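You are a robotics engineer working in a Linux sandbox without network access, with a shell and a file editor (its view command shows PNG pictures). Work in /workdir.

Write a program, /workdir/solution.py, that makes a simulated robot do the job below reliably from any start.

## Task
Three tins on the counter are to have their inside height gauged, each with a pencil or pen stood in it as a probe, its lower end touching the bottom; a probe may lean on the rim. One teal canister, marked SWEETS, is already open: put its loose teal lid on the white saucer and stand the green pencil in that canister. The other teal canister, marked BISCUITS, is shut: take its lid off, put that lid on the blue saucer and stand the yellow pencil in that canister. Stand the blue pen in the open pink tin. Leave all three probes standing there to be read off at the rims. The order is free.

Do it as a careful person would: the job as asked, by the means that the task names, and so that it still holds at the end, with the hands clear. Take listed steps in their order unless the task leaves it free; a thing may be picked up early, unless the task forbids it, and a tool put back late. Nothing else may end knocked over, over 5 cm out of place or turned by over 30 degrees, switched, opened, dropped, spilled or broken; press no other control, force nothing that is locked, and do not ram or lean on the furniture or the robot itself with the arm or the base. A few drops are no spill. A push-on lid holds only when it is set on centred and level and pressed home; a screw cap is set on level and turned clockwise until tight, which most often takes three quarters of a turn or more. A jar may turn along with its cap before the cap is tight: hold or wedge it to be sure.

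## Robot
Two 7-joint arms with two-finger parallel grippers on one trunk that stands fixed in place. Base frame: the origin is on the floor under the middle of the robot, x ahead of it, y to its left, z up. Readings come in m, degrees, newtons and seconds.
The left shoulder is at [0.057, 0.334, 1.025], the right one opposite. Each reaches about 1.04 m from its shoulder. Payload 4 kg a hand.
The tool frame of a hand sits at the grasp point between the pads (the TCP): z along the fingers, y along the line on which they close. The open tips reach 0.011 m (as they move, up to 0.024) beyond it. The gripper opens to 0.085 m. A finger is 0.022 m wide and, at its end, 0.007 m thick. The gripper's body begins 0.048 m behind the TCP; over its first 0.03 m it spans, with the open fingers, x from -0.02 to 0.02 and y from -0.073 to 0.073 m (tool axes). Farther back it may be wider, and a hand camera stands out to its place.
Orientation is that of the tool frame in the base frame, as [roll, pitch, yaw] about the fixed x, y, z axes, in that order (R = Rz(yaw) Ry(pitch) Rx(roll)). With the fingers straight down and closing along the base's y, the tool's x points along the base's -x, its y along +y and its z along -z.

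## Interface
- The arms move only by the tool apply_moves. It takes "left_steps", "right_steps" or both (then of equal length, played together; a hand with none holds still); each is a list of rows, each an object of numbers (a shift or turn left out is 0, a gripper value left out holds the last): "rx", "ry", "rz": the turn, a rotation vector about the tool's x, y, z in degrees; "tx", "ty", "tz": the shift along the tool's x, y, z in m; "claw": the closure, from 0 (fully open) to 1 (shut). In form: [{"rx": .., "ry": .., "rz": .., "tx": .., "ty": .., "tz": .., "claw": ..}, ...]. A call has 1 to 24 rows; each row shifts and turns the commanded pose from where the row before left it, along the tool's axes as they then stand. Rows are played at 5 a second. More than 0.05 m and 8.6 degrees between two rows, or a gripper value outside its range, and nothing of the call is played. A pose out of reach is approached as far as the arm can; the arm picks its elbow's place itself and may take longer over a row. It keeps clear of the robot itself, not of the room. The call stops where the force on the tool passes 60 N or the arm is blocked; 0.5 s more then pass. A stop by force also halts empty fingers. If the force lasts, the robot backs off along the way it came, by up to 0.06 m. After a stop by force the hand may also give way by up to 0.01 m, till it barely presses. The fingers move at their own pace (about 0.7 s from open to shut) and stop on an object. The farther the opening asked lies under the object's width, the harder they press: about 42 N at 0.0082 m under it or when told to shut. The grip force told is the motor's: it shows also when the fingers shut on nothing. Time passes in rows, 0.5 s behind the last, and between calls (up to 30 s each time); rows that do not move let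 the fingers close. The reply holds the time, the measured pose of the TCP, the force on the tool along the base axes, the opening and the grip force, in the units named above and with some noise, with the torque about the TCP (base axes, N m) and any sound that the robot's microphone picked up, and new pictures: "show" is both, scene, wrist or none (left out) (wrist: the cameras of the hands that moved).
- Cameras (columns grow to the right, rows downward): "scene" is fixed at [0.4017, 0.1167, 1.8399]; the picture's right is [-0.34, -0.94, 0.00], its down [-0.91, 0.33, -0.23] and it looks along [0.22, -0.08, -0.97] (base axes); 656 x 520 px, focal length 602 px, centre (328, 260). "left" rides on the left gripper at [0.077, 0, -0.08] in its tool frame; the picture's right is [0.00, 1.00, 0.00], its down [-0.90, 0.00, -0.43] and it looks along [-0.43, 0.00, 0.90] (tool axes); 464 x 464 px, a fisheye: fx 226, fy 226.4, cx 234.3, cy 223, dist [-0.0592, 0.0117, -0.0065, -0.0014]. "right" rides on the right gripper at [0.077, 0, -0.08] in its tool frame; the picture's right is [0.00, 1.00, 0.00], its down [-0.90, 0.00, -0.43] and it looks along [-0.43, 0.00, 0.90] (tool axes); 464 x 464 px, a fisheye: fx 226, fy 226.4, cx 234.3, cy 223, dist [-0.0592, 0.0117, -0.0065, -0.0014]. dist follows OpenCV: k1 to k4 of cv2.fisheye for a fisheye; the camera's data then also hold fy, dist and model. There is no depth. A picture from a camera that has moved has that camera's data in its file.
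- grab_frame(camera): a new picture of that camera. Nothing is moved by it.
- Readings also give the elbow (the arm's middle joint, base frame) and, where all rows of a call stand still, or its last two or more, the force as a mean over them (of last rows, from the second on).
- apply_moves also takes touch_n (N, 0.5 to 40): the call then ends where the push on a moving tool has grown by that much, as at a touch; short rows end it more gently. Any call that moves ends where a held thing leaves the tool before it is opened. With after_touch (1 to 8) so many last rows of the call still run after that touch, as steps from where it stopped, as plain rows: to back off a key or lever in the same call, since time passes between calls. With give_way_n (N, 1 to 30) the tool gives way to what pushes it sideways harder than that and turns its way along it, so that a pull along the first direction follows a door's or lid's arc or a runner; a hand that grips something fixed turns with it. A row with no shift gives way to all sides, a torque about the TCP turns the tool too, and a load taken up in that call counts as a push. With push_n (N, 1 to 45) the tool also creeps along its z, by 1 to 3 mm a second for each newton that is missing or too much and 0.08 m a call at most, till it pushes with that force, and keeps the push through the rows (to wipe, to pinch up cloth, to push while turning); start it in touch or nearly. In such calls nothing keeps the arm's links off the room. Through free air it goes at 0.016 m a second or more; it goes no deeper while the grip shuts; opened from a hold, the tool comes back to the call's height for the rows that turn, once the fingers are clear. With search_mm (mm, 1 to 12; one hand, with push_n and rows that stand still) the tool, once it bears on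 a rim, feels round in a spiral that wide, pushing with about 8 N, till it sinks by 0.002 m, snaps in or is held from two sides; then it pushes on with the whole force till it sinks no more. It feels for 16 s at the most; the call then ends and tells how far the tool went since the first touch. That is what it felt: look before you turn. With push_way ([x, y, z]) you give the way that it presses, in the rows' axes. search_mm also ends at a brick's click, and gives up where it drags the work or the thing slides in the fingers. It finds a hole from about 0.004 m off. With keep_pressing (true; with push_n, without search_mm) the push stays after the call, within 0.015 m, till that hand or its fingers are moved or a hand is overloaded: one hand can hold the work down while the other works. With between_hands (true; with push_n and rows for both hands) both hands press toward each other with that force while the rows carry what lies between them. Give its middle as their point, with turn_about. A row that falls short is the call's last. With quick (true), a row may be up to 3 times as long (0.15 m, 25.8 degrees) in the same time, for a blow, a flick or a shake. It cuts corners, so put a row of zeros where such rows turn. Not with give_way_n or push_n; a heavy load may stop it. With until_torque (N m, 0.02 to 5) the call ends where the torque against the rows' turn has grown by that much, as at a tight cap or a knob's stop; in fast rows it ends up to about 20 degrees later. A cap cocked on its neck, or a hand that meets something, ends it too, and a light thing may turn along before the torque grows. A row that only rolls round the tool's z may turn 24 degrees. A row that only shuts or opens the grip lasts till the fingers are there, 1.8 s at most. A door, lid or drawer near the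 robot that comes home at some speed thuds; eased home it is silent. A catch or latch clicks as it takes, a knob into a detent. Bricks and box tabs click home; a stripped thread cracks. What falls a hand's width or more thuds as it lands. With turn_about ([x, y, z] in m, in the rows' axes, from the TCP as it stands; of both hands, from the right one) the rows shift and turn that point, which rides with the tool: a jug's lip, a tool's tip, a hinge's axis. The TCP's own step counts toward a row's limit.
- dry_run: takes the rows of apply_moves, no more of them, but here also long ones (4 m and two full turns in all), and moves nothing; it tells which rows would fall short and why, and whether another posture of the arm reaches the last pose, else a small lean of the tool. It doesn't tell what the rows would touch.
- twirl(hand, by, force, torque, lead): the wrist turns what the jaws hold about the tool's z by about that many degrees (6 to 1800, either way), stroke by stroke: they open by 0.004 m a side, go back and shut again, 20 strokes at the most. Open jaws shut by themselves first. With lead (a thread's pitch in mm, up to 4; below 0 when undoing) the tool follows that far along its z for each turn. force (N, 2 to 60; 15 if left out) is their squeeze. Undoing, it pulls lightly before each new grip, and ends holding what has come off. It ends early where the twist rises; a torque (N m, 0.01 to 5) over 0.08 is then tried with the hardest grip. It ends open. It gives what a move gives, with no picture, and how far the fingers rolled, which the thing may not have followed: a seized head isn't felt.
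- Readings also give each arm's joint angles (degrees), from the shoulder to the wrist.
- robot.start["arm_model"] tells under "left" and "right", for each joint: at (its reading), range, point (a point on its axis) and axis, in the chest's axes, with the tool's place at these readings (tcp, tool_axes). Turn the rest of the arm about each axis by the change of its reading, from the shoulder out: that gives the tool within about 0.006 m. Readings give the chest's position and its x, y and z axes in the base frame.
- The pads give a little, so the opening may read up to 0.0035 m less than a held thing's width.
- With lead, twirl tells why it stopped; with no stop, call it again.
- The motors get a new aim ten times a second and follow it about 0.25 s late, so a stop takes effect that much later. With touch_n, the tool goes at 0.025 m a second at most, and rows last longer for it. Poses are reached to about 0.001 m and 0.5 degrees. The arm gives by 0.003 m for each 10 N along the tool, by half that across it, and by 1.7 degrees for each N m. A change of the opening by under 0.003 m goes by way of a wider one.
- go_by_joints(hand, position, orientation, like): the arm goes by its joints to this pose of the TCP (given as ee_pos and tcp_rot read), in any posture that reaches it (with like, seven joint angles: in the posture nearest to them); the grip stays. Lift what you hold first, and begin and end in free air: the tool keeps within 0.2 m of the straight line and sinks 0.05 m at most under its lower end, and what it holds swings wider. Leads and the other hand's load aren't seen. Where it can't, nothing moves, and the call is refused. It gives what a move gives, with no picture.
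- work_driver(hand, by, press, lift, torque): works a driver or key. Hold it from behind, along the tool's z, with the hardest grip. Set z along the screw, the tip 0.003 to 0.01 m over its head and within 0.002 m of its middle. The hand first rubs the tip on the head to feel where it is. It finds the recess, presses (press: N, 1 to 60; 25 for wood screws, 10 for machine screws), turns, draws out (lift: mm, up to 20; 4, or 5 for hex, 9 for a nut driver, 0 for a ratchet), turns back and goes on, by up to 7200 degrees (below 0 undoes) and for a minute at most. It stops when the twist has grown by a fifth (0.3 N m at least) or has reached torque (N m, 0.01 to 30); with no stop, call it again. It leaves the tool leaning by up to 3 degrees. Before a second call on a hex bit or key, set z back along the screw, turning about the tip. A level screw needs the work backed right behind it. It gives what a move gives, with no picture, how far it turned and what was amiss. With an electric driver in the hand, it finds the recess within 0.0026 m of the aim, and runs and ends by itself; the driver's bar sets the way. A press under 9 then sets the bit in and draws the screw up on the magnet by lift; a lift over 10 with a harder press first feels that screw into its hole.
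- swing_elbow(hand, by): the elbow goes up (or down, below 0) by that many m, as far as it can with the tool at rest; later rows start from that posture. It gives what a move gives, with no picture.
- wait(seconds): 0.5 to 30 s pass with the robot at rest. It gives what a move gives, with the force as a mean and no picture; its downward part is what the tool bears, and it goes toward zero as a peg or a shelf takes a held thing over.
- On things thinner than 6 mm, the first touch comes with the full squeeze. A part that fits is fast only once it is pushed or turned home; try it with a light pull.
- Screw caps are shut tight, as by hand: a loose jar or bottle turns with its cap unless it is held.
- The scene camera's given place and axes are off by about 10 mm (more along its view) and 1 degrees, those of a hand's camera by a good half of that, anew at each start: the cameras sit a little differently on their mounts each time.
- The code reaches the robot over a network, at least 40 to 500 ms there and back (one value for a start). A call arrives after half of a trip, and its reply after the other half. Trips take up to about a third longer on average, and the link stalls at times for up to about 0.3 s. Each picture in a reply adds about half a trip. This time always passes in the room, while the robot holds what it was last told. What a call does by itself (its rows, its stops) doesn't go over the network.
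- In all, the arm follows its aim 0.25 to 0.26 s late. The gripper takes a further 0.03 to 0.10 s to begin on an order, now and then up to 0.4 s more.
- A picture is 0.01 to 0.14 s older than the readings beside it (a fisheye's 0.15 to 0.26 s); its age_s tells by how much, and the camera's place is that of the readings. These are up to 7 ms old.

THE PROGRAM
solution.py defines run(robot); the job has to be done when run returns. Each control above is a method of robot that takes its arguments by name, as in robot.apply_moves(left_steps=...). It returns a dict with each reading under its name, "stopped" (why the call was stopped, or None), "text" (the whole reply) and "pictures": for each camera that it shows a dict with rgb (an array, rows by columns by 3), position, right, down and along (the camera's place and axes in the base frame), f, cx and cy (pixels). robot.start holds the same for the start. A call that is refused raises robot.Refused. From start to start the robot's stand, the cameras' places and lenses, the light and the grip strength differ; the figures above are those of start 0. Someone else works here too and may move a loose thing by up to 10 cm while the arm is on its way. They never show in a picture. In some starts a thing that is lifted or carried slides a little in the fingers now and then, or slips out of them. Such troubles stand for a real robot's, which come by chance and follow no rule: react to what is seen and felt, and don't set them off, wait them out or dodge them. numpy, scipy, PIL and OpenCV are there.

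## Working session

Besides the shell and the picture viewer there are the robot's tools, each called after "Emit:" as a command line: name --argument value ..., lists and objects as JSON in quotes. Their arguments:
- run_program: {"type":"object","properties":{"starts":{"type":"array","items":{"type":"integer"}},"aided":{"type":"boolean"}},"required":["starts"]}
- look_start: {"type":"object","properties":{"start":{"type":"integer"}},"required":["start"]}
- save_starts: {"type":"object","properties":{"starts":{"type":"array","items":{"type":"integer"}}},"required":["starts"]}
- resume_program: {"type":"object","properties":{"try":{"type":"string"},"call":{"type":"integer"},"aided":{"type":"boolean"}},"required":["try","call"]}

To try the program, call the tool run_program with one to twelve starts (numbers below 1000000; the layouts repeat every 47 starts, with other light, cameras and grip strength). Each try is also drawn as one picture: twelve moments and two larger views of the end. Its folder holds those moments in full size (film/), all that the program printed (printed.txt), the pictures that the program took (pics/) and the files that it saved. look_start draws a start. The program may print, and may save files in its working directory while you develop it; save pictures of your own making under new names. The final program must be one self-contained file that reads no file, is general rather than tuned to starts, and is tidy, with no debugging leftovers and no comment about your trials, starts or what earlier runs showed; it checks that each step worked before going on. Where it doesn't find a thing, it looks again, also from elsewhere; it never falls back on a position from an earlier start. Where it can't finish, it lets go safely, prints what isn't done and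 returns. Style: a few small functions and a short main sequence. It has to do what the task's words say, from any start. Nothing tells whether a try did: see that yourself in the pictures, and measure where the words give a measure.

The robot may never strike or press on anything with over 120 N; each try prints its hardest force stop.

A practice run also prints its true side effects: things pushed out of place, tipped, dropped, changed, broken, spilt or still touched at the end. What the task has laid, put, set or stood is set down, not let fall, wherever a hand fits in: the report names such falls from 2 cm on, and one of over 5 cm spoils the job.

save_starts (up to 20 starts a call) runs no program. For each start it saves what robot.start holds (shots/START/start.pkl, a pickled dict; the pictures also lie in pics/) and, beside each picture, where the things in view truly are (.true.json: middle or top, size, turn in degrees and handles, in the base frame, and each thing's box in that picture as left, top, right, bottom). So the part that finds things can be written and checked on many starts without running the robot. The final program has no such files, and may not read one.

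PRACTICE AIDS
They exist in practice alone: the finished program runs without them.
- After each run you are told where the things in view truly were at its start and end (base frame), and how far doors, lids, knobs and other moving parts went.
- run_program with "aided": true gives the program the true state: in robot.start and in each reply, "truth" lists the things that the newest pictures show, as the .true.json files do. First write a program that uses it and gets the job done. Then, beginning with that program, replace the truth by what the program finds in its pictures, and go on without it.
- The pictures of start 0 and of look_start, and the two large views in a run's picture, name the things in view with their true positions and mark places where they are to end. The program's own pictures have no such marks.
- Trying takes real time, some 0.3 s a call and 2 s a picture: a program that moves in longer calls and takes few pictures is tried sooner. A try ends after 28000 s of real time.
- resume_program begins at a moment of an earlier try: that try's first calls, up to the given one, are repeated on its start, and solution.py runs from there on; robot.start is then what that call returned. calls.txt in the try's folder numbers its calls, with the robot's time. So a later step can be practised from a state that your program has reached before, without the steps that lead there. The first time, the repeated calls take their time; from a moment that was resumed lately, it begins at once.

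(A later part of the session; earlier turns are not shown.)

```bash
cd /workdir; ls runs/010_start1/pics | tr '\n' ' '; cat > dev/cam.py <<'E'
from itertools import combinations

import cv2
import numpy as np
from scipy.optimize import least_squares
from scipy.spatial.transform import Rotation

COUNTER = 0.76
UP = np.array([0.0, 0.0, 1.0])


class View:
    """A picture with its camera, corrected by the camera's mounting error."""

    def __init__(self, picture, mount):
        self.picture = picture
        axes = np.array([picture[k] for k in ("right", "down", "along")])
        self.position = np.array(picture["position"]) + mount[:3] @ axes
        self.axes = Rotation.from_rotvec(mount[3:]).as_matrix() @ axes
        self.focal = np.array([picture["f"], picture.get("fy", picture["f"])])
        self.centre = np.array([picture["cx"], picture["cy"]]) - OFF
        self.dist = np.array(picture["dist"]) if "dist" in picture else None

    def pixels(self, points):
        c = (points - self.position) @ self.axes.T
        if self.dist is None:
            return self.centre + self.focal * c[..., :2] / np.maximum(c[..., 2:], 1e-3)
        r = np.linalg.norm(c[..., :2], axis=-1, keepdims=True) + 1e-9
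        angle = np.minimum(np.arctan2(r, c[..., 2:]), 1.4)
        return self.centre + self.focal * c[..., :2] / r * angle * np.polyval([*self.dist[::-1], 1], angle ** 2)

    def sample(self, points, image):
        uv = self.pixels(points).astype(np.float32)
        return cv2.remap(image, uv[..., 0], uv[..., 1], cv2.INTER_LINEAR)
OFF=0.0

def grid(centre, half, step, z):
    x, y = (c + np.arange(-h, h + step / 2, step) for c, h in zip(centre, half))
    return np.dstack([*np.meshgrid(x, y, indexing="ij"), np.full((len(x), len(y)), z)])


def calibrate(shots):
    """Mounting errors of the cameras and the counter's height, from marks seen in several pictures."""
    names = sorted({name for name, _ in shots})
    plane = grid((0.78, 0.0), (0.34, 0.55), 0.0015, COUNTER)
    marks = []
    for _, picture in shots:
        view = View(picture, np.zeros(6))
        top = view.sample(plane, cv2.cvtColor(picture["rgb"], cv2.COLOR_RGB2GRAY))
        keys, looks = cv2.SIFT_create(contrastThreshold=0.02, enable_precise_upscale=True).detectAndCompute(top, None)
        spots = plane[0, 0] + 0.0015 * np.array([(k.pt[1], k.pt[0], 0) for k in keys])
        marks.append((spots, (spots - view.position) @ view.axes.T, looks))
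    pairs = []
    for i, j in combinations(range(len(shots)), 2):
        found = [(m.queryIdx, m.trainIdx) for m, n in cv2.BFMatcher().knnMatch(marks[i][2], marks[j][2], k=2)
                 if m.distance < 0.8 * n.distance
                 and np.linalg.norm(marks[i][0][m.queryIdx] - marks[j][0][m.trainIdx]) < 0.05]
        if found:
            pairs.append((i, j, *np.array(found).T))
    spread = np.array([*[0.006] * 3, *[0.012] * 3] * len(names) + [0.02])

    def misfit(x):
        mounts = dict(zip(names, (x * spread)[:-1].reshape(-1, 6)))
        spots = []
        for (name, picture), (_, rays, _) in zip(shots, marks):
            view = View(picture, mounts[name])
            rays = rays @ view.axes
            spots.append(view.position + rays * (COUNTER + x[-1] * spread[-1] - view.position[2]) / rays[:, 2:])
        return np.concatenate([(spots[i][a] - spots[j][b])[:, :2].ravel() / 0.001 for i, j, a, b in pairs] + [0.5*x])

    x = np.zeros(len(spread))
    for scale in (8, 2, 0.8):
        fit = least_squares(misfit, x, loss="cauchy", f_scale=scale, max_nfev=30)
        x = fit.x
    global INFO
    INFO=(len(fit.fun)//2,int(np.sum(np.abs(fit.fun)<1.5)//2), np.median(np.abs(fit.fun)))
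    return dict(zip(names, (x * spread)[:-1].reshape(-1, 6))), COUNTER + x[-1] * spread[-1]
E
cat > dev/data.py <<'E'
import glob,json,os,cv2,numpy as np
def load(f):
    p=json.load(open(f[:-4]+'.json')); p['rgb']=cv2.imread(f)[...,::-1].copy(); return p
def pics(run):
    return [(os.path.basename(f)[4:-4],load(f),f) for f in sorted(glob.glob(f'/workdir/runs/{run}/pics/*.png'))]
OFFS={0:(0.05,0),1:(0,0.05),2:(-0.05,0),3:(0,-0.05),4:(0,0)}
BASE=dict(biscuits=(.74,.19),sweets=(.71,-.13),tea=(.75,.03),lid=(.57,-.23),white=(.66,-.36),blue=(.65,.38),yellow=(.57,.11),green=(.57,-.08),pen=(.56,.02))
def truth(start): return {k:np.add(v,OFFS[start%5]) for k,v in BASE.items()}
E
cat > dev/t_cal.py <<'E'
import time,cam
from data import *
np.set_printoptions(precision=1,suppress=True,linewidth=200)
for s in (1,2,9,10):
    P=pics(f'010_start{s}')
    for off in (0,):
      for sel in ([3,4,5,6,7,8,9,10,11,12,13,14,15],[3,4,5,6,9,10,11,12,15]):
        t=time.time(); m,z=cam.calibrate([P[i][:2] for i in sel])
        print(s,round(time.time()-t,1),round(z,4),cam.INFO[:2],*[np.r_[v[:3]*1000,np.degrees(v[3:])] for v in m.values()])
E
cd dev; python3 t_cal.py
```

```text
000_left.json 000_left.png 000_right.json 000_right.png 000_scene.json 000_scene.png 003_right.json 003_right.png 006_right.json 006_right.png 008_right.json 008_right.png 011_right.json 011_right.png 013_right.json 013_right.png 016_right.json 016_right.png 021_left.json 021_left.png 024_left.json 024_left.png 026_left.json 026_left.png 029_left.json 029_left.png 031_left.json 031_left.png 034_left.json 034_left.png 036_scene.json 036_scene.png 1 2.0 0.7624 (3822, 1713) [-0.5  7.3 -2.8  0.4 -0.1  0.2] [5.9 6.8 3.1 0.  0.3 0.2] [-19.6  46.5  -6.1  -2.8  -0.8   0.5]
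1 1.2 0.763 (1619, 706) [-0.3  6.7 -2.7  0.4 -0.1  0.1] [ 5.4  6.5  3.7  0.   0.3 -0. ] [-9.8 47.7 -9.  -2.9 -0.3  0.4]
2 1.8 0.7612 (3616, 1443) [ 2.5 -0.4  2.2 -0.3 -0.1  0.2] [-1.8 -4.3 -3.5  0.5  0.3 -0.1] [  2.8 -19.6  -5.6   1.2  -0.3   0.5]
2 1.2 0.7627 (1536, 611) [ 3.6  0.7  0.5 -0.4  0.1  0.1] [-3.4 -3.3 -3.7  0.3  0.1 -0.4] [  6.3 -13.3  -2.4   0.8  -0.2   0.4]
9 2.1 0.7617 (4055, 1666) [ 1.3  2.3  6.  -0.3 -0.3  0.2] [ 9.7 -7.  14.  -0.6 -0.1  0.2] [ 6.6 -6.2  4.8  0.1  0.5 -0.2]
9 1.2 0.7614 (1418, 582) [ 1.7  1.9  7.  -0.3 -0.3  0.2] [ 8.3 -7.7 15.2 -0.5 -0.3  0.2] [ 0.4 -6.   4.2  0.1  0.2 -0.2]
10 1.7 0.7651 (2576, 830) [-1.2  0.1 -8.3 -0.1  0.   0.4] [  2.   -1.4 -13.2  -0.   -0.3  -0.3] [10.1 -7.8 22.1  1.3 -0.   0.4]
10 1.2 0.7655 (910, 344) [ 0.7 -0.7 -8.1 -0.1  0.2  0.5] [  2.3  -0.7 -13.2  -0.1  -0.3  -0.2] [ 1.8 -8.8 21.5  1.4 -0.4  0.5]
```

```bash
cd /workdir/dev; python3 - <<'E'
s=open('cam.py').read()
i=s.index("    spread = np.array")
s=s[:i]+'''    spread = np.array([*[0.006] * 3, *[0.012] * 3] * len(names))

    def crossings(x):
        mounts = dict(zip(names, (x * spread).reshape(-1, 6)))
        views = [View(picture, mounts[name]) for name, picture in shots]
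        gaps, heights = [], []
        for i, j, a, b in pairs:
            u, v = marks[i][1][a] @ views[i].axes, marks[j][1][b] @ views[j].axes
            normal, base = np.cross(u, v), views[j].position - views[i].position
            size = np.linalg.norm(normal, axis=1)
            wide = size/np.linalg.norm(u,axis=1)/np.linalg.norm(v,axis=1)
            gaps.append(normal @ base / size)
            heights.append(np.where(wide>0.25,views[i].position[2] + u[:, 2] * np.sum(np.cross(base, v) * normal, axis=1) / size ** 2,np.nan))
        return np.concatenate(gaps), np.concatenate(heights)

    x = np.zeros(len(spread))
    for scale in (6, 2, 0.7):
        fit = least_squares(lambda x: np.r_[crossings(x)[0] / 0.001, 0.5 * x], x, loss="cauchy", f_scale=scale, max_nfev=30)
        x=fit.x
    gaps, heights = crossings(x)
    global INFO
    INFO=(len(gaps),int(np.sum(np.abs(gaps)<0.001)), heights[(np.abs(gaps)<0.001)&np.isfinite(heights)])
    h=INFO[2]; zs=np.arange(0.70,0.82,0.0005)
    z=zs[np.exp(-((h[:,None]-zs)/0.002)**2).sum(0).argmax()]
    return dict(zip(names, (x * spread).reshape(-1, 6))), z
'''
open('cam2.py','w').write(s)
E
sed -i 's/import time,cam/import time,cam2 as cam/; s/for off in (0,):/for off in (0,0.5):\n      cam.OFF=off/' t_cal.py; python3 t_cal.py
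```

```text
1 6.8 0.762 (3813, 2064) [ 0.3  6.7 -3.4  0.4 -0.1  0.2] [5.8 5.8 2.7 0.2 0.3 0.2] [ -3.1 -10.7  -7.7   0.1   0.1   0.4]
1 2.1 0.762 (1610, 843) [ 0.4  6.4 -3.3  0.5 -0.   0.2] [5.7 6.  2.6 0.1 0.3 0. ] [ -5.5 -14.9  -7.5   0.3  -0.    0.2]
1 5.2 0.7625 (3915, 2126) [-0.1  6.8 -3.7  0.3  0.1  0.2] [5.8 5.9 2.3 0.  0.4 0.2] [ -1.2 -15.1  -9.3   0.2   0.3   0.3]
1 2.0 0.762 (1641, 862) [-0.1  6.6 -3.3  0.3  0.1  0.2] [5.5 5.7 2.4 0.  0.4 0.1] [-26.5 -42.1   0.9   1.6  -1.    0.2]
2 3.2 0.7595 (3607, 1843) [ 3.4 -1.9  1.5 -0.1 -0.   0.2] [-3.2 -4.4 -2.6  0.5  0.1 -0.2] [ 0.7 -2.1  2.4  0.2 -0.4  0.6]
2 1.8 0.76 (1527, 815) [ 3.6 -1.8  1.3 -0.1  0.   0.1] [-5.  -5.8 -2.2  0.6 -0.1 -0.5] [-1.7 -1.5  1.4  0.2 -0.5  0.5]
2 5.6 0.76 (3566, 1851) [ 3.3 -2.   1.6 -0.2  0.1  0.2] [-3.6 -4.9 -2.8  0.4  0.2 -0.2] [-1.8 -4.6  0.6  0.3 -0.5  0.6]
2 1.9 0.7595 (1419, 784) [ 3.3 -2.1  1.7 -0.2  0.1  0.1] [-4.5 -6.6 -2.4  0.6  0.1 -0.5] [ 1.2 -7.1  1.3  0.4 -0.3  0.5]
9 4.2 0.76 (4046, 2117) [ 2.   0.8  5.6 -0.1 -0.3  0.2] [ 9.2 -8.1 14.4 -0.5 -0.2  0.1] [10.   1.1  1.4 -0.3  0.7 -0.2]
9 2.0 0.7605 (1409, 695) [ 2.4  0.3  6.  -0.1 -0.2  0.1] [ 8.1 -8.1 15.4 -0.5 -0.3  0. ] [ 3.  -0.8  0.4 -0.2  0.3 -0.3]
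9 3.7 0.7605 (4096, 2082) [ 1.7  0.7  5.6 -0.3 -0.2  0.2] [ 9.6 -8.1 14.3 -0.6 -0.   0.2] [ 9.9  0.9  0.8 -0.3  0.7 -0.3]
9 2.3 0.7605 (1434, 656) [ 2.3 -0.   6.2 -0.2 -0.1  0.1] [ 8.6 -7.7 15.5 -0.6 -0.1  0.2] [ 9.2  4.8  1.7 -0.5  0.7 -0.4]
10 3.6 0.7615 (2567, 1062) [-0.9 -1.3 -8.4  0.1  0.1  0.4] [  1.   -1.1 -12.2  -0.   -0.4  -0.5] [-33.4  -3.1  16.4   1.1  -2.3   0.6]
10 2.0 0.7605 (901, 362) [-0.5 -2.6 -7.4  0.1  0.1  0.5] [  0.1  -1.5 -11.2   0.   -0.6  -0.2] [-34.9  -3.1  17.    1.1  -2.3   0.9]
10 5.4 0.7615 (2442, 1039) [-0.9 -1.7 -8.4 -0.1  0.2  0.4] [  1.5  -1.1 -12.5  -0.1  -0.3  -0.4] [-14.9   8.9  13.7   0.4  -1.3   0.4]
10 2.2 0.76 (850, 340) [-0.3 -2.8 -6.9 -0.   0.2  0.6] [  0.5  -1.6 -11.3  -0.1  -0.4  -0.1] [-44.9   7.5  15.1   0.5  -2.8   0.9]
```

```bash
cd /workdir/dev
cat > t_col.py <<'E'
import pickle,cam2 as cam
from data import *
cam.OFF=0.5
def wb(v):
    s=v.sample(cam.grid((0.72,0),(0.25,0.5),0.01,0.76),v.picture['rgb']).reshape(-1,3).astype(float)
    b=s.sum(1); s=s[b>=0.75*np.percentile(b,95)]
    return np.median(s,0)
res={}
cal={}
for s in (1,2,9,10):
    P=pics(f'010_start{s}'); m,z=cam.calibrate([p[:2] for p in P[3:]]); cal[s]=(m,z)
    T=truth(s)
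    for n,p,f in P:
        v=cam.View(p,m[n]); w=wb(v); im=(p['rgb']/w).astype(np.float32)
        hsv=cv2.cvtColor(im,cv2.COLOR_RGB2HSV)
        def add(k,pts):
            pts=np.array(pts,float)[None]
            uv=v.pixels(pts)[0]
            if n!='scene' and (np.linalg.norm(uv-232,axis=1).max()>200 or uv[:,1].max()>250): return
            c=np.median(v.sample(pts,im)[0],0)
            res.setdefault((k,n=='scene'),[]).append(cv2.cvtColor(c[None,None].astype(np.float32),cv2.COLOR_RGB2HSV)[0,0])
        ring=lambda c,r,z:[[c[0]+r*np.cos(a),c[1]+r*np.sin(a),z] for a in np.arange(0,6.28,0.3)]
        line=lambda c,a,b,z:[[c[0]+d,c[1],z] for d in np.linspace(a,b,9)]
        add('lid',ring(T['lid'],0.035,0.78)); add('knob',ring(T['lid'],0.004,0.803)); add('blue',ring(T['blue'],0.06,0.775)); add('white',ring(T['white'],0.06,0.775))
        add('green',line(T['green'],-0.06,0.05,0.764)); add('yellow',line(T['yellow'],-0.06,0.05,0.764)); add('pen',line(T['pen'],-0.05,0.01,0.765)); add('grip',line(T['pen'],0.025,0.045,0.765))
        add('eraser',line(T['green'],-0.084,-0.081,0.764)); add('cone',line(T['green'],0.069,0.076,0.764))
        for k,r in(('sweets',0.048),('tea',0.037)):
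            d=v.position[:2]-T[k]; L=np.linalg.norm(d); d/=L
            if L>0.15: add(k+'wall',[[*(T[k]+d*r),z] for z in np.linspace(0.775,0.85,9)]); add(k+'in',[[*(T[k]-d*r*0.9),z] for z in np.linspace(0.85,0.865,9)+(0.035 if k=='sweets' else 0)])
        add('sealer',line(T['biscuits']+[0,0.08],0.105,0.125,0.815)); add('sponge',line(T['biscuits']+[0.07,0.24],-0.02,0.02,0.79))
pickle.dump(cal,open('cal.pkl','wb'))
for k,v in sorted(res.items()):
    v=np.array(v); v[:,0]=np.where(v[:,0]>300,v[:,0]-360,v[:,0]); q=np.percentile(v,[5,25,50,95],axis=0)
    print(k,len(v),'H',q[:,0].round(0),'S',q[:,1].round(2),'V',q[:,2].round(2))
E
python3 t_col.py
```

```text
('blue', False) 9 H [224. 225. 225. 225.] S [0.49 0.52 0.54 0.55] V [0.74 0.75 0.76 0.77]
('blue', True) 8 H [224. 224. 224. 225.] S [0.55 0.55 0.55 0.56] V [0.72 0.73 0.74 0.75]
('cone', False) 43 H [ 44.  53.  76. 116.] S [0.11 0.18 0.24 0.32] V [0.41 0.45 0.49 0.63]
('cone', True) 8 H [ 42.  44.  78. 109.] S [0.2  0.22 0.26 0.28] V [0.47 0.52 0.57 0.68]
('eraser', False) 24 H [-2.  1.  3.  8.] S [0.19 0.23 0.27 0.33] V [0.72 0.74 0.77 0.85]
('eraser', True) 8 H [-1. -0.  2.  4.] S [0.27 0.28 0.29 0.32] V [0.71 0.77 0.82 0.89]
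('green', False) 23 H [111. 117. 126. 135.] S [0.13 0.21 0.26 0.31] V [0.46 0.48 0.52 0.6 ]
('green', True) 8 H [106. 120. 127. 133.] S [0.25 0.3  0.34 0.38] V [0.41 0.45 0.47 0.56]
('grip', False) 38 H [-46.   6.  20. 264.] S [0.02 0.03 0.05 0.16] V [0.18 0.21 0.23 0.31]
('grip', True) 8 H [-28.  -2. 179. 260.] S [0.01 0.03 0.03 0.05] V [0.12 0.21 0.24 0.25]
('knob', False) 26 H [31. 31. 32. 33.] S [0.33 0.38 0.39 0.41] V [0.79 0.83 0.86 0.91]
('knob', True) 8 H [31. 31. 31. 32.] S [0.38 0.39 0.4  0.41] V [0.86 0.87 0.87 0.88]
('lid', False) 20 H [186. 187. 187. 189.] S [0.46 0.48 0.5  0.53] V [0.57 0.61 0.62 0.65]
('lid', True) 8 H [188. 188. 188. 189.] S [0.47 0.48 0.49 0.51] V [0.6  0.61 0.62 0.64]
('pen', False) 29 H [222. 224. 225. 228.] S [0.29 0.38 0.42 0.52] V [0.56 0.61 0.7  0.81]
('pen', True) 8 H [224. 224. 224. 225.] S [0.45 0.51 0.54 0.58] V [0.47 0.66 0.73 0.77]
('sealer', False) 25 H [176. 187. 204. 205.] S [0.35 0.48 0.53 0.56] V [0.37 0.64 0.69 0.73]
('sealer', True) 8 H [203. 204. 205. 206.] S [0.46 0.47 0.48 0.52] V [0.71 0.72 0.73 0.74]
('sponge', False) 19 H [137. 138. 139. 193.] S [0.33 0.39 0.39 0.41] V [0.4  0.42 0.43 0.78]
('sponge', True) 8 H [136. 138. 139. 142.] S [0.38 0.39 0.4  0.41] V [0.39 0.4  0.41 0.42]
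('sweetsin', False) 22 H [ 68. 132. 172. 180.] S [0.02 0.07 0.16 0.32] V [0.27 0.28 0.3  0.34]
('sweetsin', True) 8 H [148. 171. 180. 207.] S [0.01 0.01 0.02 0.05] V [0.38 0.4  0.4  0.41]
('sweetswall', False) 36 H [174. 180. 181. 185.] S [0.26 0.3  0.35 0.47] V [0.41 0.42 0.43 0.46]
('sweetswall', True) 8 H [166. 169. 175. 182.] S [0.11 0.12 0.16 0.36] V [0.44 0.51 0.54 0.61]
('teain', False) 29 H [-12.  -4.  10. 102.] S [0.01 0.03 0.1  0.19] V [0.24 0.29 0.34 0.4 ]
('teain', True) 4 H [196. 201. 209. 224.] S [0.02 0.02 0.03 0.03] V [0.35 0.35 0.38 0.41]
('teawall', False) 36 H [-17. -15. -13. 186.] S [0.02 0.05 0.25 0.3 ] V [0.3  0.55 0.58 0.68]
('teawall', True) 4 H [-8. -6. 24. 56.] S [0.04 0.04 0.08 0.13] V [0.64 0.64 0.65 0.66]
('white', False) 10 H [225. 227. 230. 238.] S [0.04 0.04 0.05 0.05] V [1.05 1.06 1.07 1.11]
('white', True) 8 H [226. 229. 235. 239.] S [0.04 0.04 0.04 0.05] V [1.04 1.05 1.07 1.08]
('yellow', False) 23 H [41. 45. 46. 48.] S [0.24 0.36 0.43 0.55] V [0.76 0.79 0.9  1.05]
('yellow', True) 8 H [47. 47. 48. 49.] S [0.12 0.44 0.56 0.58] V [0.83 0.91 0.94 1.01]
```

```bash
cd /workdir/dev
cat > t_strip.py <<'E'
import pickle,cam2 as cam
from data import *
cam.OFF=0.5
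cal=pickle.load(open('cal.pkl','rb'))
rows=[];tops=[]
for s,idx in ((1,(3,9)),(9,(3,10))):
    P=pics(f'010_start{s}'); m,z=cal[s]; T=truth(s)
    for i in idx:
        n,p,f=P[i]; v=cam.View(p,m[n])
        r=[v.sample(cam.grid(T[k],(0.1,0.012),0.0004,0.764),p['rgb']).transpose(1,0,2).copy() for k in('green','yellow','pen')]
        for im in r:
            for d in range(0,501,25): im[:5 if d!=250 else 12,min(d,500)]=(255,0,0)
        rows.append(np.hstack(r))
    for i,k,z in((5,'sweets',.91),(5,'tea',.873),(11,'biscuits',.906)):
        n,p,f=P[i]; v=cam.View(p,m[n]); im=v.sample(cam.grid(T[k],(0.0625,0.0625),0.0005,z),p['rgb']).copy()
        if k=='tea': cv2.rectangle(im,(125-74,125-74),(125+74,125+74),(255,0,0),1)
        else: cv2.circle(im,(125,125),96 if k=='sweets' else 101,(255,0,0),1)
        tops.append(im[:250,:250])
a=np.vstack(rows); b=np.hstack(tops); cv2.imwrite('w.png',np.vstack([a[:,:1500],b])[...,::-1])
E
python3 t_strip.py
```

```text
(no output)
```

View /workdir/dev/w.png

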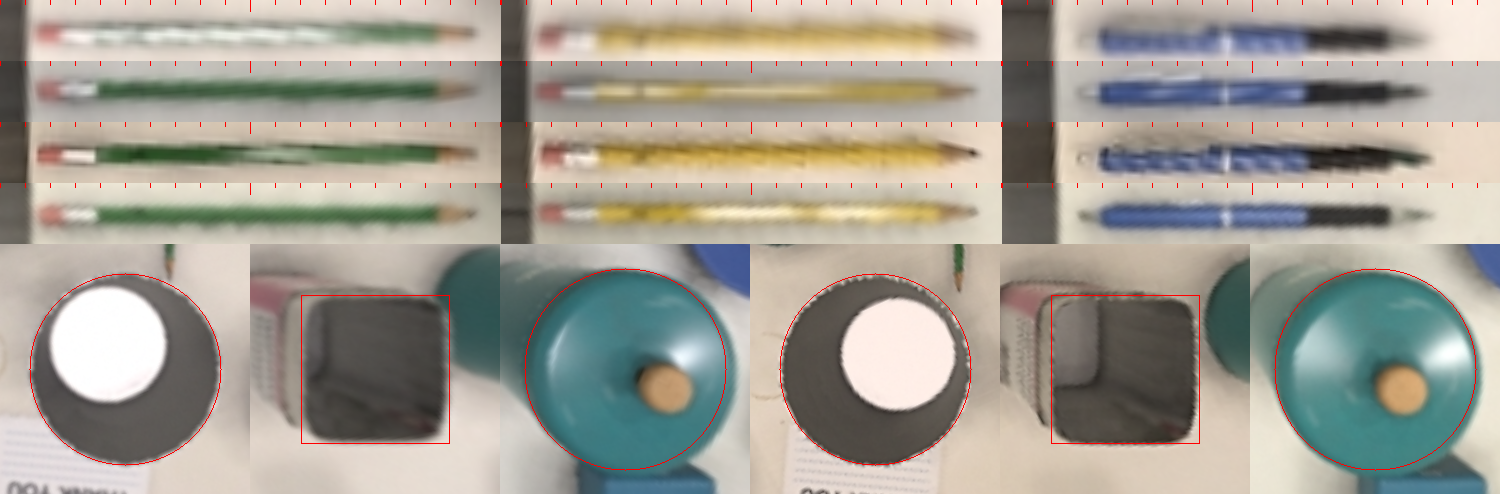

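```bash
cd /workdir/dev
cat > p1_see.py <<'E'
"""Puts two lids on saucers and stands three probes in their tins."""
from dataclasses import dataclass
from itertools import combinations, product

import cv2
import numpy as np
from scipy.ndimage import gaussian_filter1d, maximum_filter, maximum_filter1d
from scipy.optimize import least_squares
from scipy.spatial.transform import Rotation

AHEAD, LEFT, UP = np.eye(3)
COUNTER_GUESS = 0.76
WORK_MIDDLE, WORK_HALF = (0.7, 0.0), (0.34, 0.62)

# Hue, its tolerance and the least saturation, with the counter taken as white.
HUES = {"teal": (183, 13, 0.10), "blue": (224, 14, 0.14), "green": (122, 30, 0.06), "yellow": (47, 9, 0.10),
        "wood": (31, 10, 0.18), "pink": (355, 20, 0.08)}
KNOB_HEIGHT, KNOB_OVER_RIM, LID_RADIUS = 0.039, 0.023, 0.0505


@dataclass(eq=False)
class Dish:
    """A saucer or a tin. Its rim is a rounded square (a circle if corner == half); `at` is the rim's middle."""
    name: str
    colour: str
    half: float
    corner: float
    height: float
    at: np.ndarray = None
    turn: float = 0.0


@dataclass(eq=False)
class Lid:
    """`at` is the middle of the knob."""
    name: str
    at: np.ndarray = None


@dataclass(eq=False)
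class Probe:
    """Bands are (colour, from, to), measured from the blunt end. `at` is its middle, `way` points to its tip."""
    name: str
    length: float
    radius: float
    bands: tuple
    at: np.ndarray = None
    way: np.ndarray = None


# ---------------------------------------------------------------- seeing

def unit(v):
    return v / max(np.linalg.norm(v), 1e-9)


def apart(a, b):
    """Distance in the plane of the counter."""
    return np.linalg.norm((np.asarray(a) - b)[..., :2], axis=-1)


def grid(middle, half, step, u=AHEAD, v=LEFT):
    a, b = (np.arange(-round(h / step), round(h / step) + 1) * step for h in half)
    return middle + a[:, None, None] * u + b[None, :, None] * v


def ring(radius):
    angles = np.linspace(0, 2 * np.pi, 72, endpoint=False)[:, None]
    return radius * (np.cos(angles) * AHEAD + np.sin(angles) * LEFT)


class Camera:
    """The geometry of one picture, corrected by the camera's mounting error (shift, turn)."""

    def __init__(self, picture, mount=np.zeros(6)):
        axes = np.array([picture[k] for k in ("right", "down", "along")])
        self.position = np.array(picture["position"]) + mount[:3] @ axes
        self.axes = Rotation.from_rotvec(mount[3:]).as_matrix() @ axes
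        self.focal = np.array([picture["f"], picture.get("fy", picture["f"])])
        self.centre = np.array([picture["cx"], picture["cy"]]) - 0.5
        self.lens = [*picture["dist"][::-1], 1] if "dist" in picture else None

    def bend(self, angle):
        return np.tan(angle) if self.lens is None else angle * np.polyval(self.lens, angle ** 2)

    def pixels(self, points):
        local = (points - self.position) @ self.axes.T
        side = np.linalg.norm(local[..., :2], axis=-1, keepdims=True) + 1e-9
        angle = np.minimum(np.arctan2(side, local[..., 2:]), 1.4)
        return self.centre + self.focal * local[..., :2] / side * self.bend(angle)

    def ray(self, pixel):
        offset = (pixel - self.centre) / self.focal
        angles = np.linspace(0, 1.3, 500)
        angle = np.interp(np.linalg.norm(offset), self.bend(angles), angles)
        return np.array([*np.sin(angle) * unit(offset), np.cos(angle)]) @ self.axes

    def sample(self, image, points):
        uv = self.pixels(points).astype(np.float32)
        return cv2.remap(image, uv[..., 0], uv[..., 1], cv2.INTER_LINEAR)


class View(Camera):
    """A picture balanced on the counter's colour, with a map from 0 to 1 for each colour of interest."""

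    def __init__(self, picture, mount, counter):
        super().__init__(picture, mount)
        self.counter = counter
        plain = self.sample(picture["rgb"], grid([*WORK_MIDDLE, counter], WORK_HALF, 0.01)).reshape(-1, 3) + 1.0
        light = plain.sum(axis=1)
        self.rgb = (picture["rgb"] / np.median(plain[light >= 0.75 * np.percentile(light, 98)], axis=0)).astype("f")
        hue, sat, val = cv2.split(cv2.cvtColor(self.rgb, cv2.COLOR_RGB2HSV))
        self.maps = {name: np.clip(2 - np.abs((hue - mid + 180) % 360 - 180) / wide * 1.5, 0, 1)
                     * np.clip((sat - least) / 0.1, 0, 1) * (val > 0.13) for name, (mid, wide, least) in HUES.items()}
        self.maps["dark"] = np.clip((0.58 - val) / 0.12, 0, 1) * np.clip((0.4 - sat) / 0.1, 0, 1) * (val > 0.04)
        self.maps["white"] = np.clip((val - 0.7) / 0.15, 0, 1) * np.clip((0.17 - sat) / 0.05, 0, 1)

    def share(self, colour, points):
        return self.sample(self.maps[colour], points)


def shared_marks(shots):
    """Rays (in camera axes) to marks that two pictures both show, as (index, index, rays, rays)."""
    plane, marks = grid([0.78, 0, COUNTER_GUESS], (0.34, 0.55), 0.0015), []
    sift = cv2.SIFT_create(contrastThreshold=0.02, enable_precise_upscale=True)
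    for _, picture in shots:
        camera = Camera(picture)
        keys, looks = sift.detectAndCompute(camera.sample(picture["rgb"], plane), None)
        spots = plane[0, 0] + 0.0015 * np.array([(key.pt[1], key.pt[0], 0) for key in keys]).reshape(-1, 3)
        marks.append((spots, (spots - camera.position) @ camera.axes.T, looks))
    for (i, one), (j, other) in combinations([m for m in enumerate(marks) if len(m[1][0]) > 1], 2):
        found = [(m.queryIdx, m.trainIdx) for m, n in cv2.BFMatcher().knnMatch(one[2], other[2], k=2)
                 if m.distance < 0.8 * n.distance and apart(one[0][m.queryIdx], other[0][m.trainIdx]) < 0.05]
        if found:
            a, b = np.array(found).T
            yield i, j, one[1][a], other[1][b]


def calibrate(shots):
    """Fits each camera's mounting error so that rays to shared marks meet; also gives the counter's height."""
    names, pairs = sorted({name for name, _ in shots}), list(shared_marks(shots))
    spread = np.repeat([0.006, 0.012], 3)

    def mounts(x):
        return dict(zip(names, x.reshape(-1, 6) * spread))

    def meetings(x):
        cameras, rows = [Camera(picture, mounts(x)[name]) for name, picture in shots], []
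        for i, j, a, b in pairs:
            u, v, base = a @ cameras[i].axes, b @ cameras[j].axes, cameras[j].position - cameras[i].position
            normal = np.cross(u, v)
            size = np.linalg.norm(normal, axis=1) + 1e-9
            height = cameras[i].position[2] + u[:, 2] * np.sum(np.cross(base, v) * normal, axis=1) / size ** 2
            rows.append(np.column_stack([normal @ base / size, height]))
        return np.vstack(rows).T

    x = np.zeros(6 * len(names))
    for scale in (6, 2, 0.7):
        x = least_squares(lambda x: np.r_[meetings(x)[0] / 0.001, np.tile(0.25 * x, 24)], x,
                          loss="cauchy", f_scale=scale, max_nfev=25).x
    gaps, heights = meetings(x)
    levels = COUNTER_GUESS + np.arange(-0.06, 0.06, 0.0005)
    votes = np.exp(-((heights[np.abs(gaps) < 0.001, None] - levels) / 0.002) ** 2).sum(axis=0)
    return mounts(x), levels[votes.argmax()] - 0.0005


def rim_distance(dish, offsets, turn):
    """How far points lie outside (+) or inside (-) the rim, seen from above."""
    c, s = np.cos(turn), np.sin(turn)
    q = np.abs(offsets[..., :2] @ np.array([[c, -s], [s, c]])) - (dish.half - dish.corner)
    return np.linalg.norm(np.maximum(q, 0), axis=-1) + np.minimum(q.max(axis=-1), 0) - dish.corner


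def wall_fits(view, dish, at):
    """Whether the tin's outside, where this view shows it, has the tin's colour."""
    outward = ring(1.0)
    wall = at + dish.half * outward - np.linspace(0.3, 0.8, 6)[:, None, None] * dish.height * UP
    facing = outward @ unit(view.position - wall.mean(axis=(0, 1))) - dish.half / np.linalg.norm(view.position - at)
    if np.sum(facing > 0.25) < 6:
        return True
    teal = view.share("teal", wall[:, facing > 0.25]).mean()
    return teal > 0.15 if dish.colour == "teal" else teal < 0.3


def sight_dish(view, dish, middle, half):
    """The best match of the rim's outline and of the colour just inside it: (score, place, turn)."""
    step, is_tin = 0.0015, dish.height > 0.05
    plane = grid([*middle[:2], view.counter + dish.height], np.add(half, 1.3 * dish.half), step)
    top = cv2.GaussianBlur(view.sample(view.rgb, plane), (0, 0), 0.8)
    gx, gy = np.gradient(top, axis=(0, 1))
    strength = np.sum(gx ** 2 + gy ** 2, axis=-1) + (0.004 if is_tin else 0.0005)
    edges = np.sum(gx ** 2 - gy ** 2, axis=-1) / strength, np.sum(2 * gx * gy, axis=-1) / strength
    inside = view.share("dark" if is_tin else dish.colour, plane)
    patch, found = grid(np.zeros(3), [1.35 * dish.half] * 2, step), []
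    for turn in np.radians(np.arange(-45, 45, 5) if dish.corner < dish.half else [0]):
        distance = rim_distance(dish, patch, turn)
        nx, ny = np.gradient(distance / step)
        line, band = np.exp(-(distance / 0.0015) ** 2), (distance < -0.002) & (distance > -0.2 * dish.half)
        edge = sum(cv2.filter2D(e, -1, k * line / line.sum()) for e, k in zip(edges, (nx ** 2 - ny ** 2, 2 * nx * ny)))
        score = edge * np.clip(cv2.filter2D(inside, -1, band / band.sum()) / 0.6, 0, 1)
        score[np.any(np.abs(plane[..., :2] - middle[:2]) > half, axis=-1)] = 0
        peaks = np.argwhere((score == maximum_filter(score, 21)) & (score > 0.2))
        found += [(score[i, j], plane[i, j], turn) for i, j in peaks]
    found.sort(key=lambda f: -f[0])
    return next((f for f in found if not is_tin or wall_fits(view, dish, f[1])), None)


def sight_lids(view):
    """Each wooden knob within a teal disc, as (score, place); the disc's size gives its distance."""
    count, labels, stats, pixels = cv2.connectedComponentsWithStats(np.uint8(view.maps["wood"] > 0.5))
    for label in np.flatnonzero((stats[:, 4] > 15) & (stats[:, 4] < 2500)):
        ray = view.ray(pixels[label])
        if ray[2] > -0.5:
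            continue
        heights = view.counter + KNOB_HEIGHT + np.arange(-0.02, 0.17, 0.001)
        knobs = view.position + np.outer((heights - view.position[2]) / ray[2], ray)
        rims = (knobs - KNOB_OVER_RIM * UP)[:, None]
        inner, outer = (view.share("teal", rims + ring(LID_RADIUS + d)).mean(axis=1) for d in (-0.003, 0.003))
        scores = gaussian_filter1d(inner - outer, 3)
        best = scores.argmax()
        collar = view.share("teal", knobs[best] + ring(0.018)[None]).mean()
        if scores[best] > 0.2 and collar > 0.4 and view.share("wood", knobs[best] + ring(0.006)[None]).mean() > 0.5:
            yield scores[best], knobs[best]


def streaks(view, probe, plane, step):
    """The probe's colour in a plane, less all patches of it that are too wide to be the probe."""
    share = view.share(probe.bands[0][0], plane)
    disc = cv2.getStructuringElement(cv2.MORPH_ELLIPSE, (round(0.011 / step) * 2 + 1,) * 2)
    return cv2.morphologyEx(share, cv2.MORPH_TOPHAT, disc)


def fit_probe(view, probe, at, way, normal):
    """Refines a rough line in the plane with this normal, and slides the probe's bands along it."""
    step = 0.001
    for width in (0.012, 0.008):
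        strip = grid(at, (0.6 * probe.length, 0.024), step, way, np.cross(normal, way))
        near = np.abs((strip - at) @ np.cross(normal, way)) < width
        weights = (streaks(view, probe, strip, step) * near).ravel() + 1e-9
        at = np.average(strip.reshape(-1, 3), axis=0, weights=weights)
        way = np.linalg.eigh(np.cov(strip.reshape(-1, 3).T, aweights=weights))[1][:, -1]
    fits, along = [], np.arange(-0.012, probe.length + 0.012, step)
    for way in (way, -way):
        strip = grid(at, (probe.length, 0.003), step, way, np.cross(normal, way))
        total = 0
        for colour, begin, end in probe.bands:
            share = view.share(colour, strip).max(axis=1)
            band = (along >= begin) & (along < end)
            beside = ~band & (along > begin - 0.012) & (along < end + 0.012)
            total = total + np.correlate(share, 1.0 * band - 0.7 * beside, "valid")
        best = gaussian_filter1d(total, 1.5).argmax()
        middle = at + way * (best * step + 0.012 - probe.length / 2)
        fits.append((total[best] * step / sum(end - begin for _, begin, end in probe.bands), middle, way))
    return max(fits, key=lambda f: f[0])


def sight_probe(view, probe, middle, half, u=AHEAD, v=LEFT, turns=range(0, 180, 3)):
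    """The best match of the probe in the plane spanned by u and v: (score, place, way)."""
    step, (_, begin, end) = 0.002, probe.bands[0]
    plane = grid(middle, np.add(half, probe.length / 2), step, u, v)
    share, patch = streaks(view, probe, plane, step), grid(np.zeros(3), [(end - begin) / 2] * 2, step)
    found = []
    for turn in np.radians(turns):
        way = np.array([np.cos(turn), np.sin(turn), 0])
        line = np.exp(-(patch @ np.cross(UP, way) / 0.002) ** 2) * (np.abs(patch @ way) < (end - begin) / 2)
        score = cv2.filter2D(share, -1, line / line.sum())
        best = np.unravel_index(score.argmax(), score.shape)
        found.append((score[best], plane[best], way[0] * u + way[1] * v))
    found.sort(key=lambda f: -f[0])
    rough = [f for k, f in enumerate(found) if f[0] > 0.2 and all(np.linalg.norm(f[1] - g[1]) > 0.04 for g in found[:k])]
    return max((fit_probe(view, probe, at, way, np.cross(u, v)) for _, at, way in rough[:3]),
               key=lambda f: f[0], default=None)
E
cat > t_see.py <<'E'
import pickle,sys,time
from p1_see import *
from data import *
cal=pickle.load(open('cal.pkl','rb'))
pencil=lambda c:Probe(c,0.172,0.004,((c,0.023,0.159),('pink',0.0,0.009)))
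TH=dict(sweets=Dish('s','teal',0.047,0.047,0.15),tea=Dish('t','pink',0.0355,0.012,0.113),white=Dish('w','white',0.0745,0.0745,0.019),blue=Dish('b','blue',0.0745,0.0745,0.019),green=pencil('green'),yellow=pencil('yellow'),pen=Probe('pen',0.142,0.005,(('blue',0.008,0.091),('dark',0.091,0.124))))
def one(v,T):
    o=''
    for k,t in TH.items():
        if isinstance(t,Dish): r=sight_dish(v,t,np.array(WORK_MIDDLE),WORK_HALF)
        else: r=sight_probe(v,t,np.array([*WORK_MIDDLE,v.counter+t.radius]),WORK_HALF)
        if r is None: o+=f'|{k[:2]} -      '; continue
        e=(r[1][:2]-T[k])*1000
        o+=f'|{k[:2]} {r[0]:.2f}'+(f' {e[0]:.0f},{e[1]:.0f}' if np.abs(e).max()<40 else ' XX')+('R' if isinstance(t,Probe) and r[2][0]<0.99 else '')
    for sc,p in sight_lids(v):
        e=min([(p-[*T['lid'],.799])*1000,(p-[*T['biscuits'],.935])*1000],key=np.linalg.norm); o+=f'|L{sc:.2f} {e[0]:.0f},{e[1]:.0f},{e[2]:.0f}'
    return o
if __name__=='__main__':
  if sys.argv[1]=='h':
    for s in map(int,sys.argv[2:]):
        P=pics(f'010_start{s}'); m,z=calibrate([p[:2] for p in P[3:]]); T=truth(s); print(s,z)
        for n,p,f in P[3:]: print(n[0],one(View(p,m[n],z),T))
  else:
    for s in range(int(sys.argv[2]),int(sys.argv[3])):
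        d=pickle.load(open(f'../shots/{s}/start.pkl','rb')); print(s,one(View(d['pictures']['scene'],np.zeros(6),0.76),truth(s)))
E
time python3 t_see.py h 1 10
```

```text
1 0.7615000000000001
r |sw 0.61 -1,-1|te 0.50 1,3|wh 0.86 1,1|bl 0.87 2,5|gr 0.62 XXR|ye 0.98 2,1|pe 0.94 3,2|L1.00 1,0,-2
r |sw 0.77 -1,1|te 0.87 1,1|wh 0.58 1,-1|bl -      |gr 0.98 0,-0|ye 0.98 2,-0|pe 0.92 1,1|L0.98 0,1,4
r |sw 0.81 0,-1|te 0.75 -1,-2|wh 0.61 -1,-1|bl 0.58 -3,-13|gr 0.92 -1,-0|ye 0.96 -0,-1|pe 0.96 1,1|L0.40 -2,-3,-2|L0.99 1,0,2
r |sw 0.69 -1,-3|te 0.70 -1,-2|wh 0.72 -1,-2|bl 0.81 -1,4|gr 0.97 0,-1|ye 0.65 XXR|pe 0.95 1,1|L1.00 -0,-1,-0
r |sw 0.66 -1,-4|te 0.45 -1,-8|wh 0.88 1,-1|bl -      |gr 0.93 0,-1|ye 0.96 1,-2|pe 0.85 1,0
r |sw 0.75 0,-1|te 0.86 1,-1|wh 0.77 1,-1|bl 0.92 0,2|gr 0.71 1,-0|ye 0.98 1,-0|pe 0.93 2,1
l |sw 0.50 -1,4|te 0.87 1,-1|wh 0.67 1,1|bl 0.93 0,2|gr 0.98 1,0|ye 0.98 2,0|pe 0.92 3,1|L0.72 -1,9,9|L0.38 -6,-3,7
l |sw 0.73 -1,2|te 0.90 -1,-1|wh 0.45 -1,1|bl 0.27 2,1|gr 0.98 1,0|ye 0.89 1,-0|pe 0.91 2,1|L0.75 -1,9,13|L0.51 -5,-5,6
l |sw 0.73 -1,2|te 0.82 -1,1|wh 0.70 -1,-1|bl 0.49 2,2|gr 0.97 0,0|ye 0.95 0,-0|pe 0.96 1,1|L0.79 -1,-3,5|L0.76 4,8,11
l |sw 0.60 -1,-1|te 0.89 -1,-1|wh 0.45 1,-1|bl 0.93 0,-1|gr 0.97 1,0|ye 0.97 0,0|pe 0.96 2,1|L0.77 -2,-0,4
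l |sw 0.59 -1,-1|te 0.76 -1,-1|wh 0.47 XX|bl 0.95 0,1|gr 0.96 -0,-0|ye 0.66 XXR|pe 0.97 1,1|L0.82 -2,1,5|L0.51 1,9,8
l |sw 0.76 -1,1|te 0.87 -1,-1|wh 0.82 1,-1|bl 0.56 0,1|gr 0.68 1,0|ye 0.66 XX|pe 0.96 3,1|L0.96 -1,3,8
s |sw 0.79 0,-1|te 0.80 1,-1|wh 0.86 1,1|bl 0.89 0,1|gr 0.97 1,0|ye 0.65 XXR|pe 0.96 3,1|L0.77 -3,-6,16|L1.00 1,-0,-3
10 0.7615000000000001
r |sw 0.74 -2,-1|te 0.34 XX|wh 0.79 -1,-2|bl 0.88 1,4|gr 0.84 0,-1|ye 0.97 1,-1|pe 0.91 2,0|L0.98 -2,-1,2
r |sw 0.70 -5,1|te 0.84 -1,-1|wh 0.49 -4,0|bl 0.48 -0,1|gr 0.89 -1,-0|ye 0.98 -1,-1|pe 0.92 1,0|L0.90 -4,4,9
r |sw 0.85 -2,-1|te 0.82 0,-1|wh 0.86 -3,-2|bl 0.88 1,-1|gr 0.97 -2,-0|ye 0.96 0,-1|pe 0.97 0,1|L0.57 -2,-10,6|L0.98 -1,1,5
r |sw 0.70 -2,-2|te 0.81 -1,0|wh 0.88 -3,0|bl 0.88 -0,6|gr 0.46 -2,-2|ye 0.72 XXR|pe 0.89 -1,2
r |sw 0.70 -2,-2|te 0.70 -3,0|wh 0.84 -1,0|bl 0.65 -0,-2|gr 0.96 -2,1|ye 0.97 -1,-1|pe 0.95 0,2|L1.00 -1,1,1
r |sw 0.67 -5,1|te 0.88 -1,-1|wh 0.77 -3,0|bl 0.92 -0,1|gr 0.97 -1,0|ye 0.85 0,-0|pe 0.94 1,1|L0.52 -9,-6,7|L0.81 -6,7,12
l |sw 0.57 0,-1|te 0.53 -1,-1|wh 0.59 0,-5|bl 0.92 -0,-2|gr 0.97 0,-2|ye 0.97 0,-2|pe 0.94 2,-1|L0.63 -3,6,7|L0.49 -7,-2,6
l |sw 0.59 -3,3|te 0.88 -3,0|wh 0.48 -3,2|bl 0.62 -3,-1|gr 0.98 -1,0|ye 0.94 -0,-1|pe 0.93 1,1|L0.73 -3,5,6|L0.53 -7,-4,5
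l |sw 0.59 -3,3|te 0.79 -1,2|wh 0.60 -3,0|bl 0.87 1,3|gr 0.97 -2,0|ye 0.96 -2,1|pe 0.96 -1,2|L0.79 -2,-1,5|L0.71 -1,7,9
l |sw 0.51 -3,1|te 0.85 -3,0|wh 0.49 -3,-3|bl 0.94 -2,-1|gr 0.94 -2,-0|ye 0.97 -1,0|pe 0.96 -0,1|L0.74 -5,1,5|L0.52 -2,-1,1
l |sw 0.26 -6,24|te 0.71 -1,0|wh 0.44 XX|bl 0.96 -2,-1|gr 0.73 -2,-1|ye 0.97 -1,-1|pe 0.96 -0,0|L0.76 -3,1,4|L0.46 -1,3,4
l |sw 0.65 -3,-1|te 0.85 -1,-3|wh 0.73 -1,-3|bl 0.91 -0,-1|gr 0.97 -0,-1|ye 0.83 1,-2|pe 0.95 2,-0|L0.84 -4,3,10|L0.50 -5,-5,5
s |sw 0.84 0,-2|te 0.61 2,-3|wh 0.90 -1,-3|bl 0.93 -0,3|gr 0.98 -2,-1|ye 0.97 -1,1|pe 0.96 -0,1|L1.00 1,4,19|L0.99 1,-4,22
real	1m49.555s
user	1m52.389s
sys	0m1.770s
```

```bash
cd /workdir/dev; python3 t_see.py s 0 20
```

```text
0 |sw 0.82 -14,-5|te 0.73 -13,-4|wh 0.92 -13,-6|bl 0.92 -14,-8|gr 0.97 -13,-6|ye 0.98 -12,-6|pe 0.95 -11,-5|L0.87 -16,-6,6|L0.99 -14,-3,7
1 |sw 0.79 2,-10|te 0.79 2,-11|wh 0.82 1,-8|bl 0.88 5,-14|gr 0.97 4,-10|ye 0.65 XXR|pe 0.96 5,-9|L0.76 3,-14,2|L1.00 3,-9,-10
2 |sw 0.71 6,-4|te 0.75 6,-3|wh 0.88 4,-6|bl 0.92 8,-1|gr 0.96 6,-3|ye 0.98 8,-2|pe 0.94 7,-1|L0.86 4,10,21|L0.85 4,2,15
3 |sw 0.83 -6,6|te 0.81 -5,5|wh 0.87 -2,6|bl 0.95 -6,2|gr 0.96 -3,5|ye 0.98 -2,3|pe 0.92 -3,5|L0.95 -3,7,3|L0.98 -6,4,0
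4 |sw 0.83 -23,-27|te 0.60 -25,-30|wh 0.86 -28,-32|bl 0.90 -22,-36|gr 0.96 -26,-31|ye 0.97 -24,-32|pe 0.96 -25,-30|L1.00 -27,-31,-3|L1.00 -23,-29,-19
5 |sw 0.81 -2,-5|te 0.46 XX|wh 0.87 -6,-3|bl 0.95 9,-5|gr 0.97 1,-2|ye 0.97 4,-3|pe 0.97 3,-1|L0.99 4,-7,2|L1.00 -3,-3,-7
6 |sw 0.70 -14,4|te 0.71 -13,4|wh 0.89 -19,4|bl 0.91 -12,10|gr 0.98 -17,6|ye 0.95 -14,8|pe 0.94 -15,8|L0.81 -8,-2,19|L1.00 -13,7,14
7 |sw 0.74 -0,-13|te 0.70 0,-13|wh 0.81 0,-11|bl 0.89 2,-20|gr 0.95 2,-14|ye 0.96 3,-16|pe 0.93 3,-14|L0.81 -3,-10,-22|L1.00 -3,-14,-20
8 |sw 0.68 3,0|te 0.76 2,-2|wh 0.69 4,8|bl 0.89 2,-5|gr 0.95 7,0|ye 0.96 5,-2|pe 0.94 6,0|L0.74 2,0,-10|L1.00 3,3,-20
9 |sw 0.86 5,6|te 0.57 2,5|wh 0.86 7,9|bl 0.93 3,7|gr 0.97 6,7|ye 0.97 6,6|pe 0.97 6,7|L0.94 9,12,13|L1.00 4,4,-5
10 |sw 0.79 -14,-14|te 0.58 -10,-13|wh 0.83 -19,-21|bl 0.90 -12,-5|gr 0.98 -18,-13|ye 0.96 -17,-9|pe 0.97 -16,-9|L1.00 -13,-6,38|L0.99 -10,-13,29
11 |sw 0.83 -10,20|te 0.75 -10,18|wh 0.76 -10,28|bl 0.93 -6,16|gr -      |ye 0.69 -5,18|pe 0.94 -4,20|L0.84 -12,12,6|L0.99 -5,19,-20
12 |sw 0.77 6,3|te 0.59 6,5|wh 0.89 6,0|bl 0.85 2,13|gr 0.97 3,4|ye 0.95 1,7|pe 0.96 3,7|L0.92 14,17,43|L1.00 6,7,6
13 |sw 0.81 14,0|te 0.78 16,1|wh 0.91 13,-1|bl 0.95 23,2|gr 0.96 17,2|ye 0.96 20,2|pe 0.97 19,3|L0.85 20,9,17|L1.00 17,1,-1
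14 |sw 0.52 -7,-11|te 0.59 -10,-9|wh 0.89 -5,-15|bl 0.92 -13,-11|gr 0.98 -9,-13|ye 0.97 -11,-12|pe 0.96 -9,-11|L0.80 -9,-13,17|L1.00 -6,-14,9
15 |sw 0.77 -21,-13|te 0.48 XX|wh 0.86 -21,-20|bl 0.95 -35,-13|gr 0.99 -27,-17|ye 0.96 -31,-15|pe 0.97 -28,-15|L1.00 -21,-16,9|L0.98 -26,-9,-1
16 |sw 0.61 9,-18|te 0.69 8,-19|wh 0.86 10,-20|bl 0.91 8,-25|gr 0.97 11,-20|ye 0.96 10,-22|pe 0.95 11,-20|L0.81 8,-21,2|L1.00 12,-19,5
17 |sw 0.80 7,7|te 0.51 XX|wh 0.89 7,6|bl 0.93 11,10|gr 0.98 8,8|ye 0.97 10,9|pe 0.95 9,10|L1.00 11,13,22|L0.98 9,4,25
18 |sw 0.73 -9,-8|te 0.71 -11,-5|wh 0.84 -7,-15|bl 0.89 -18,-5|gr 0.98 -14,-11|ye 0.96 -16,-8|pe 0.96 -13,-8|L0.71 -11,-11,20|L0.99 -4,-13,22
19 |sw 0.75 -26,-1|te 0.58 -29,-1|wh 0.74 -28,2|bl 0.88 -34,-4|gr 0.64 -29,-1|ye 0.97 -30,-2|pe 0.94 -29,0|L0.70 -28,0,-8|L1.00 -29,1,-14
```

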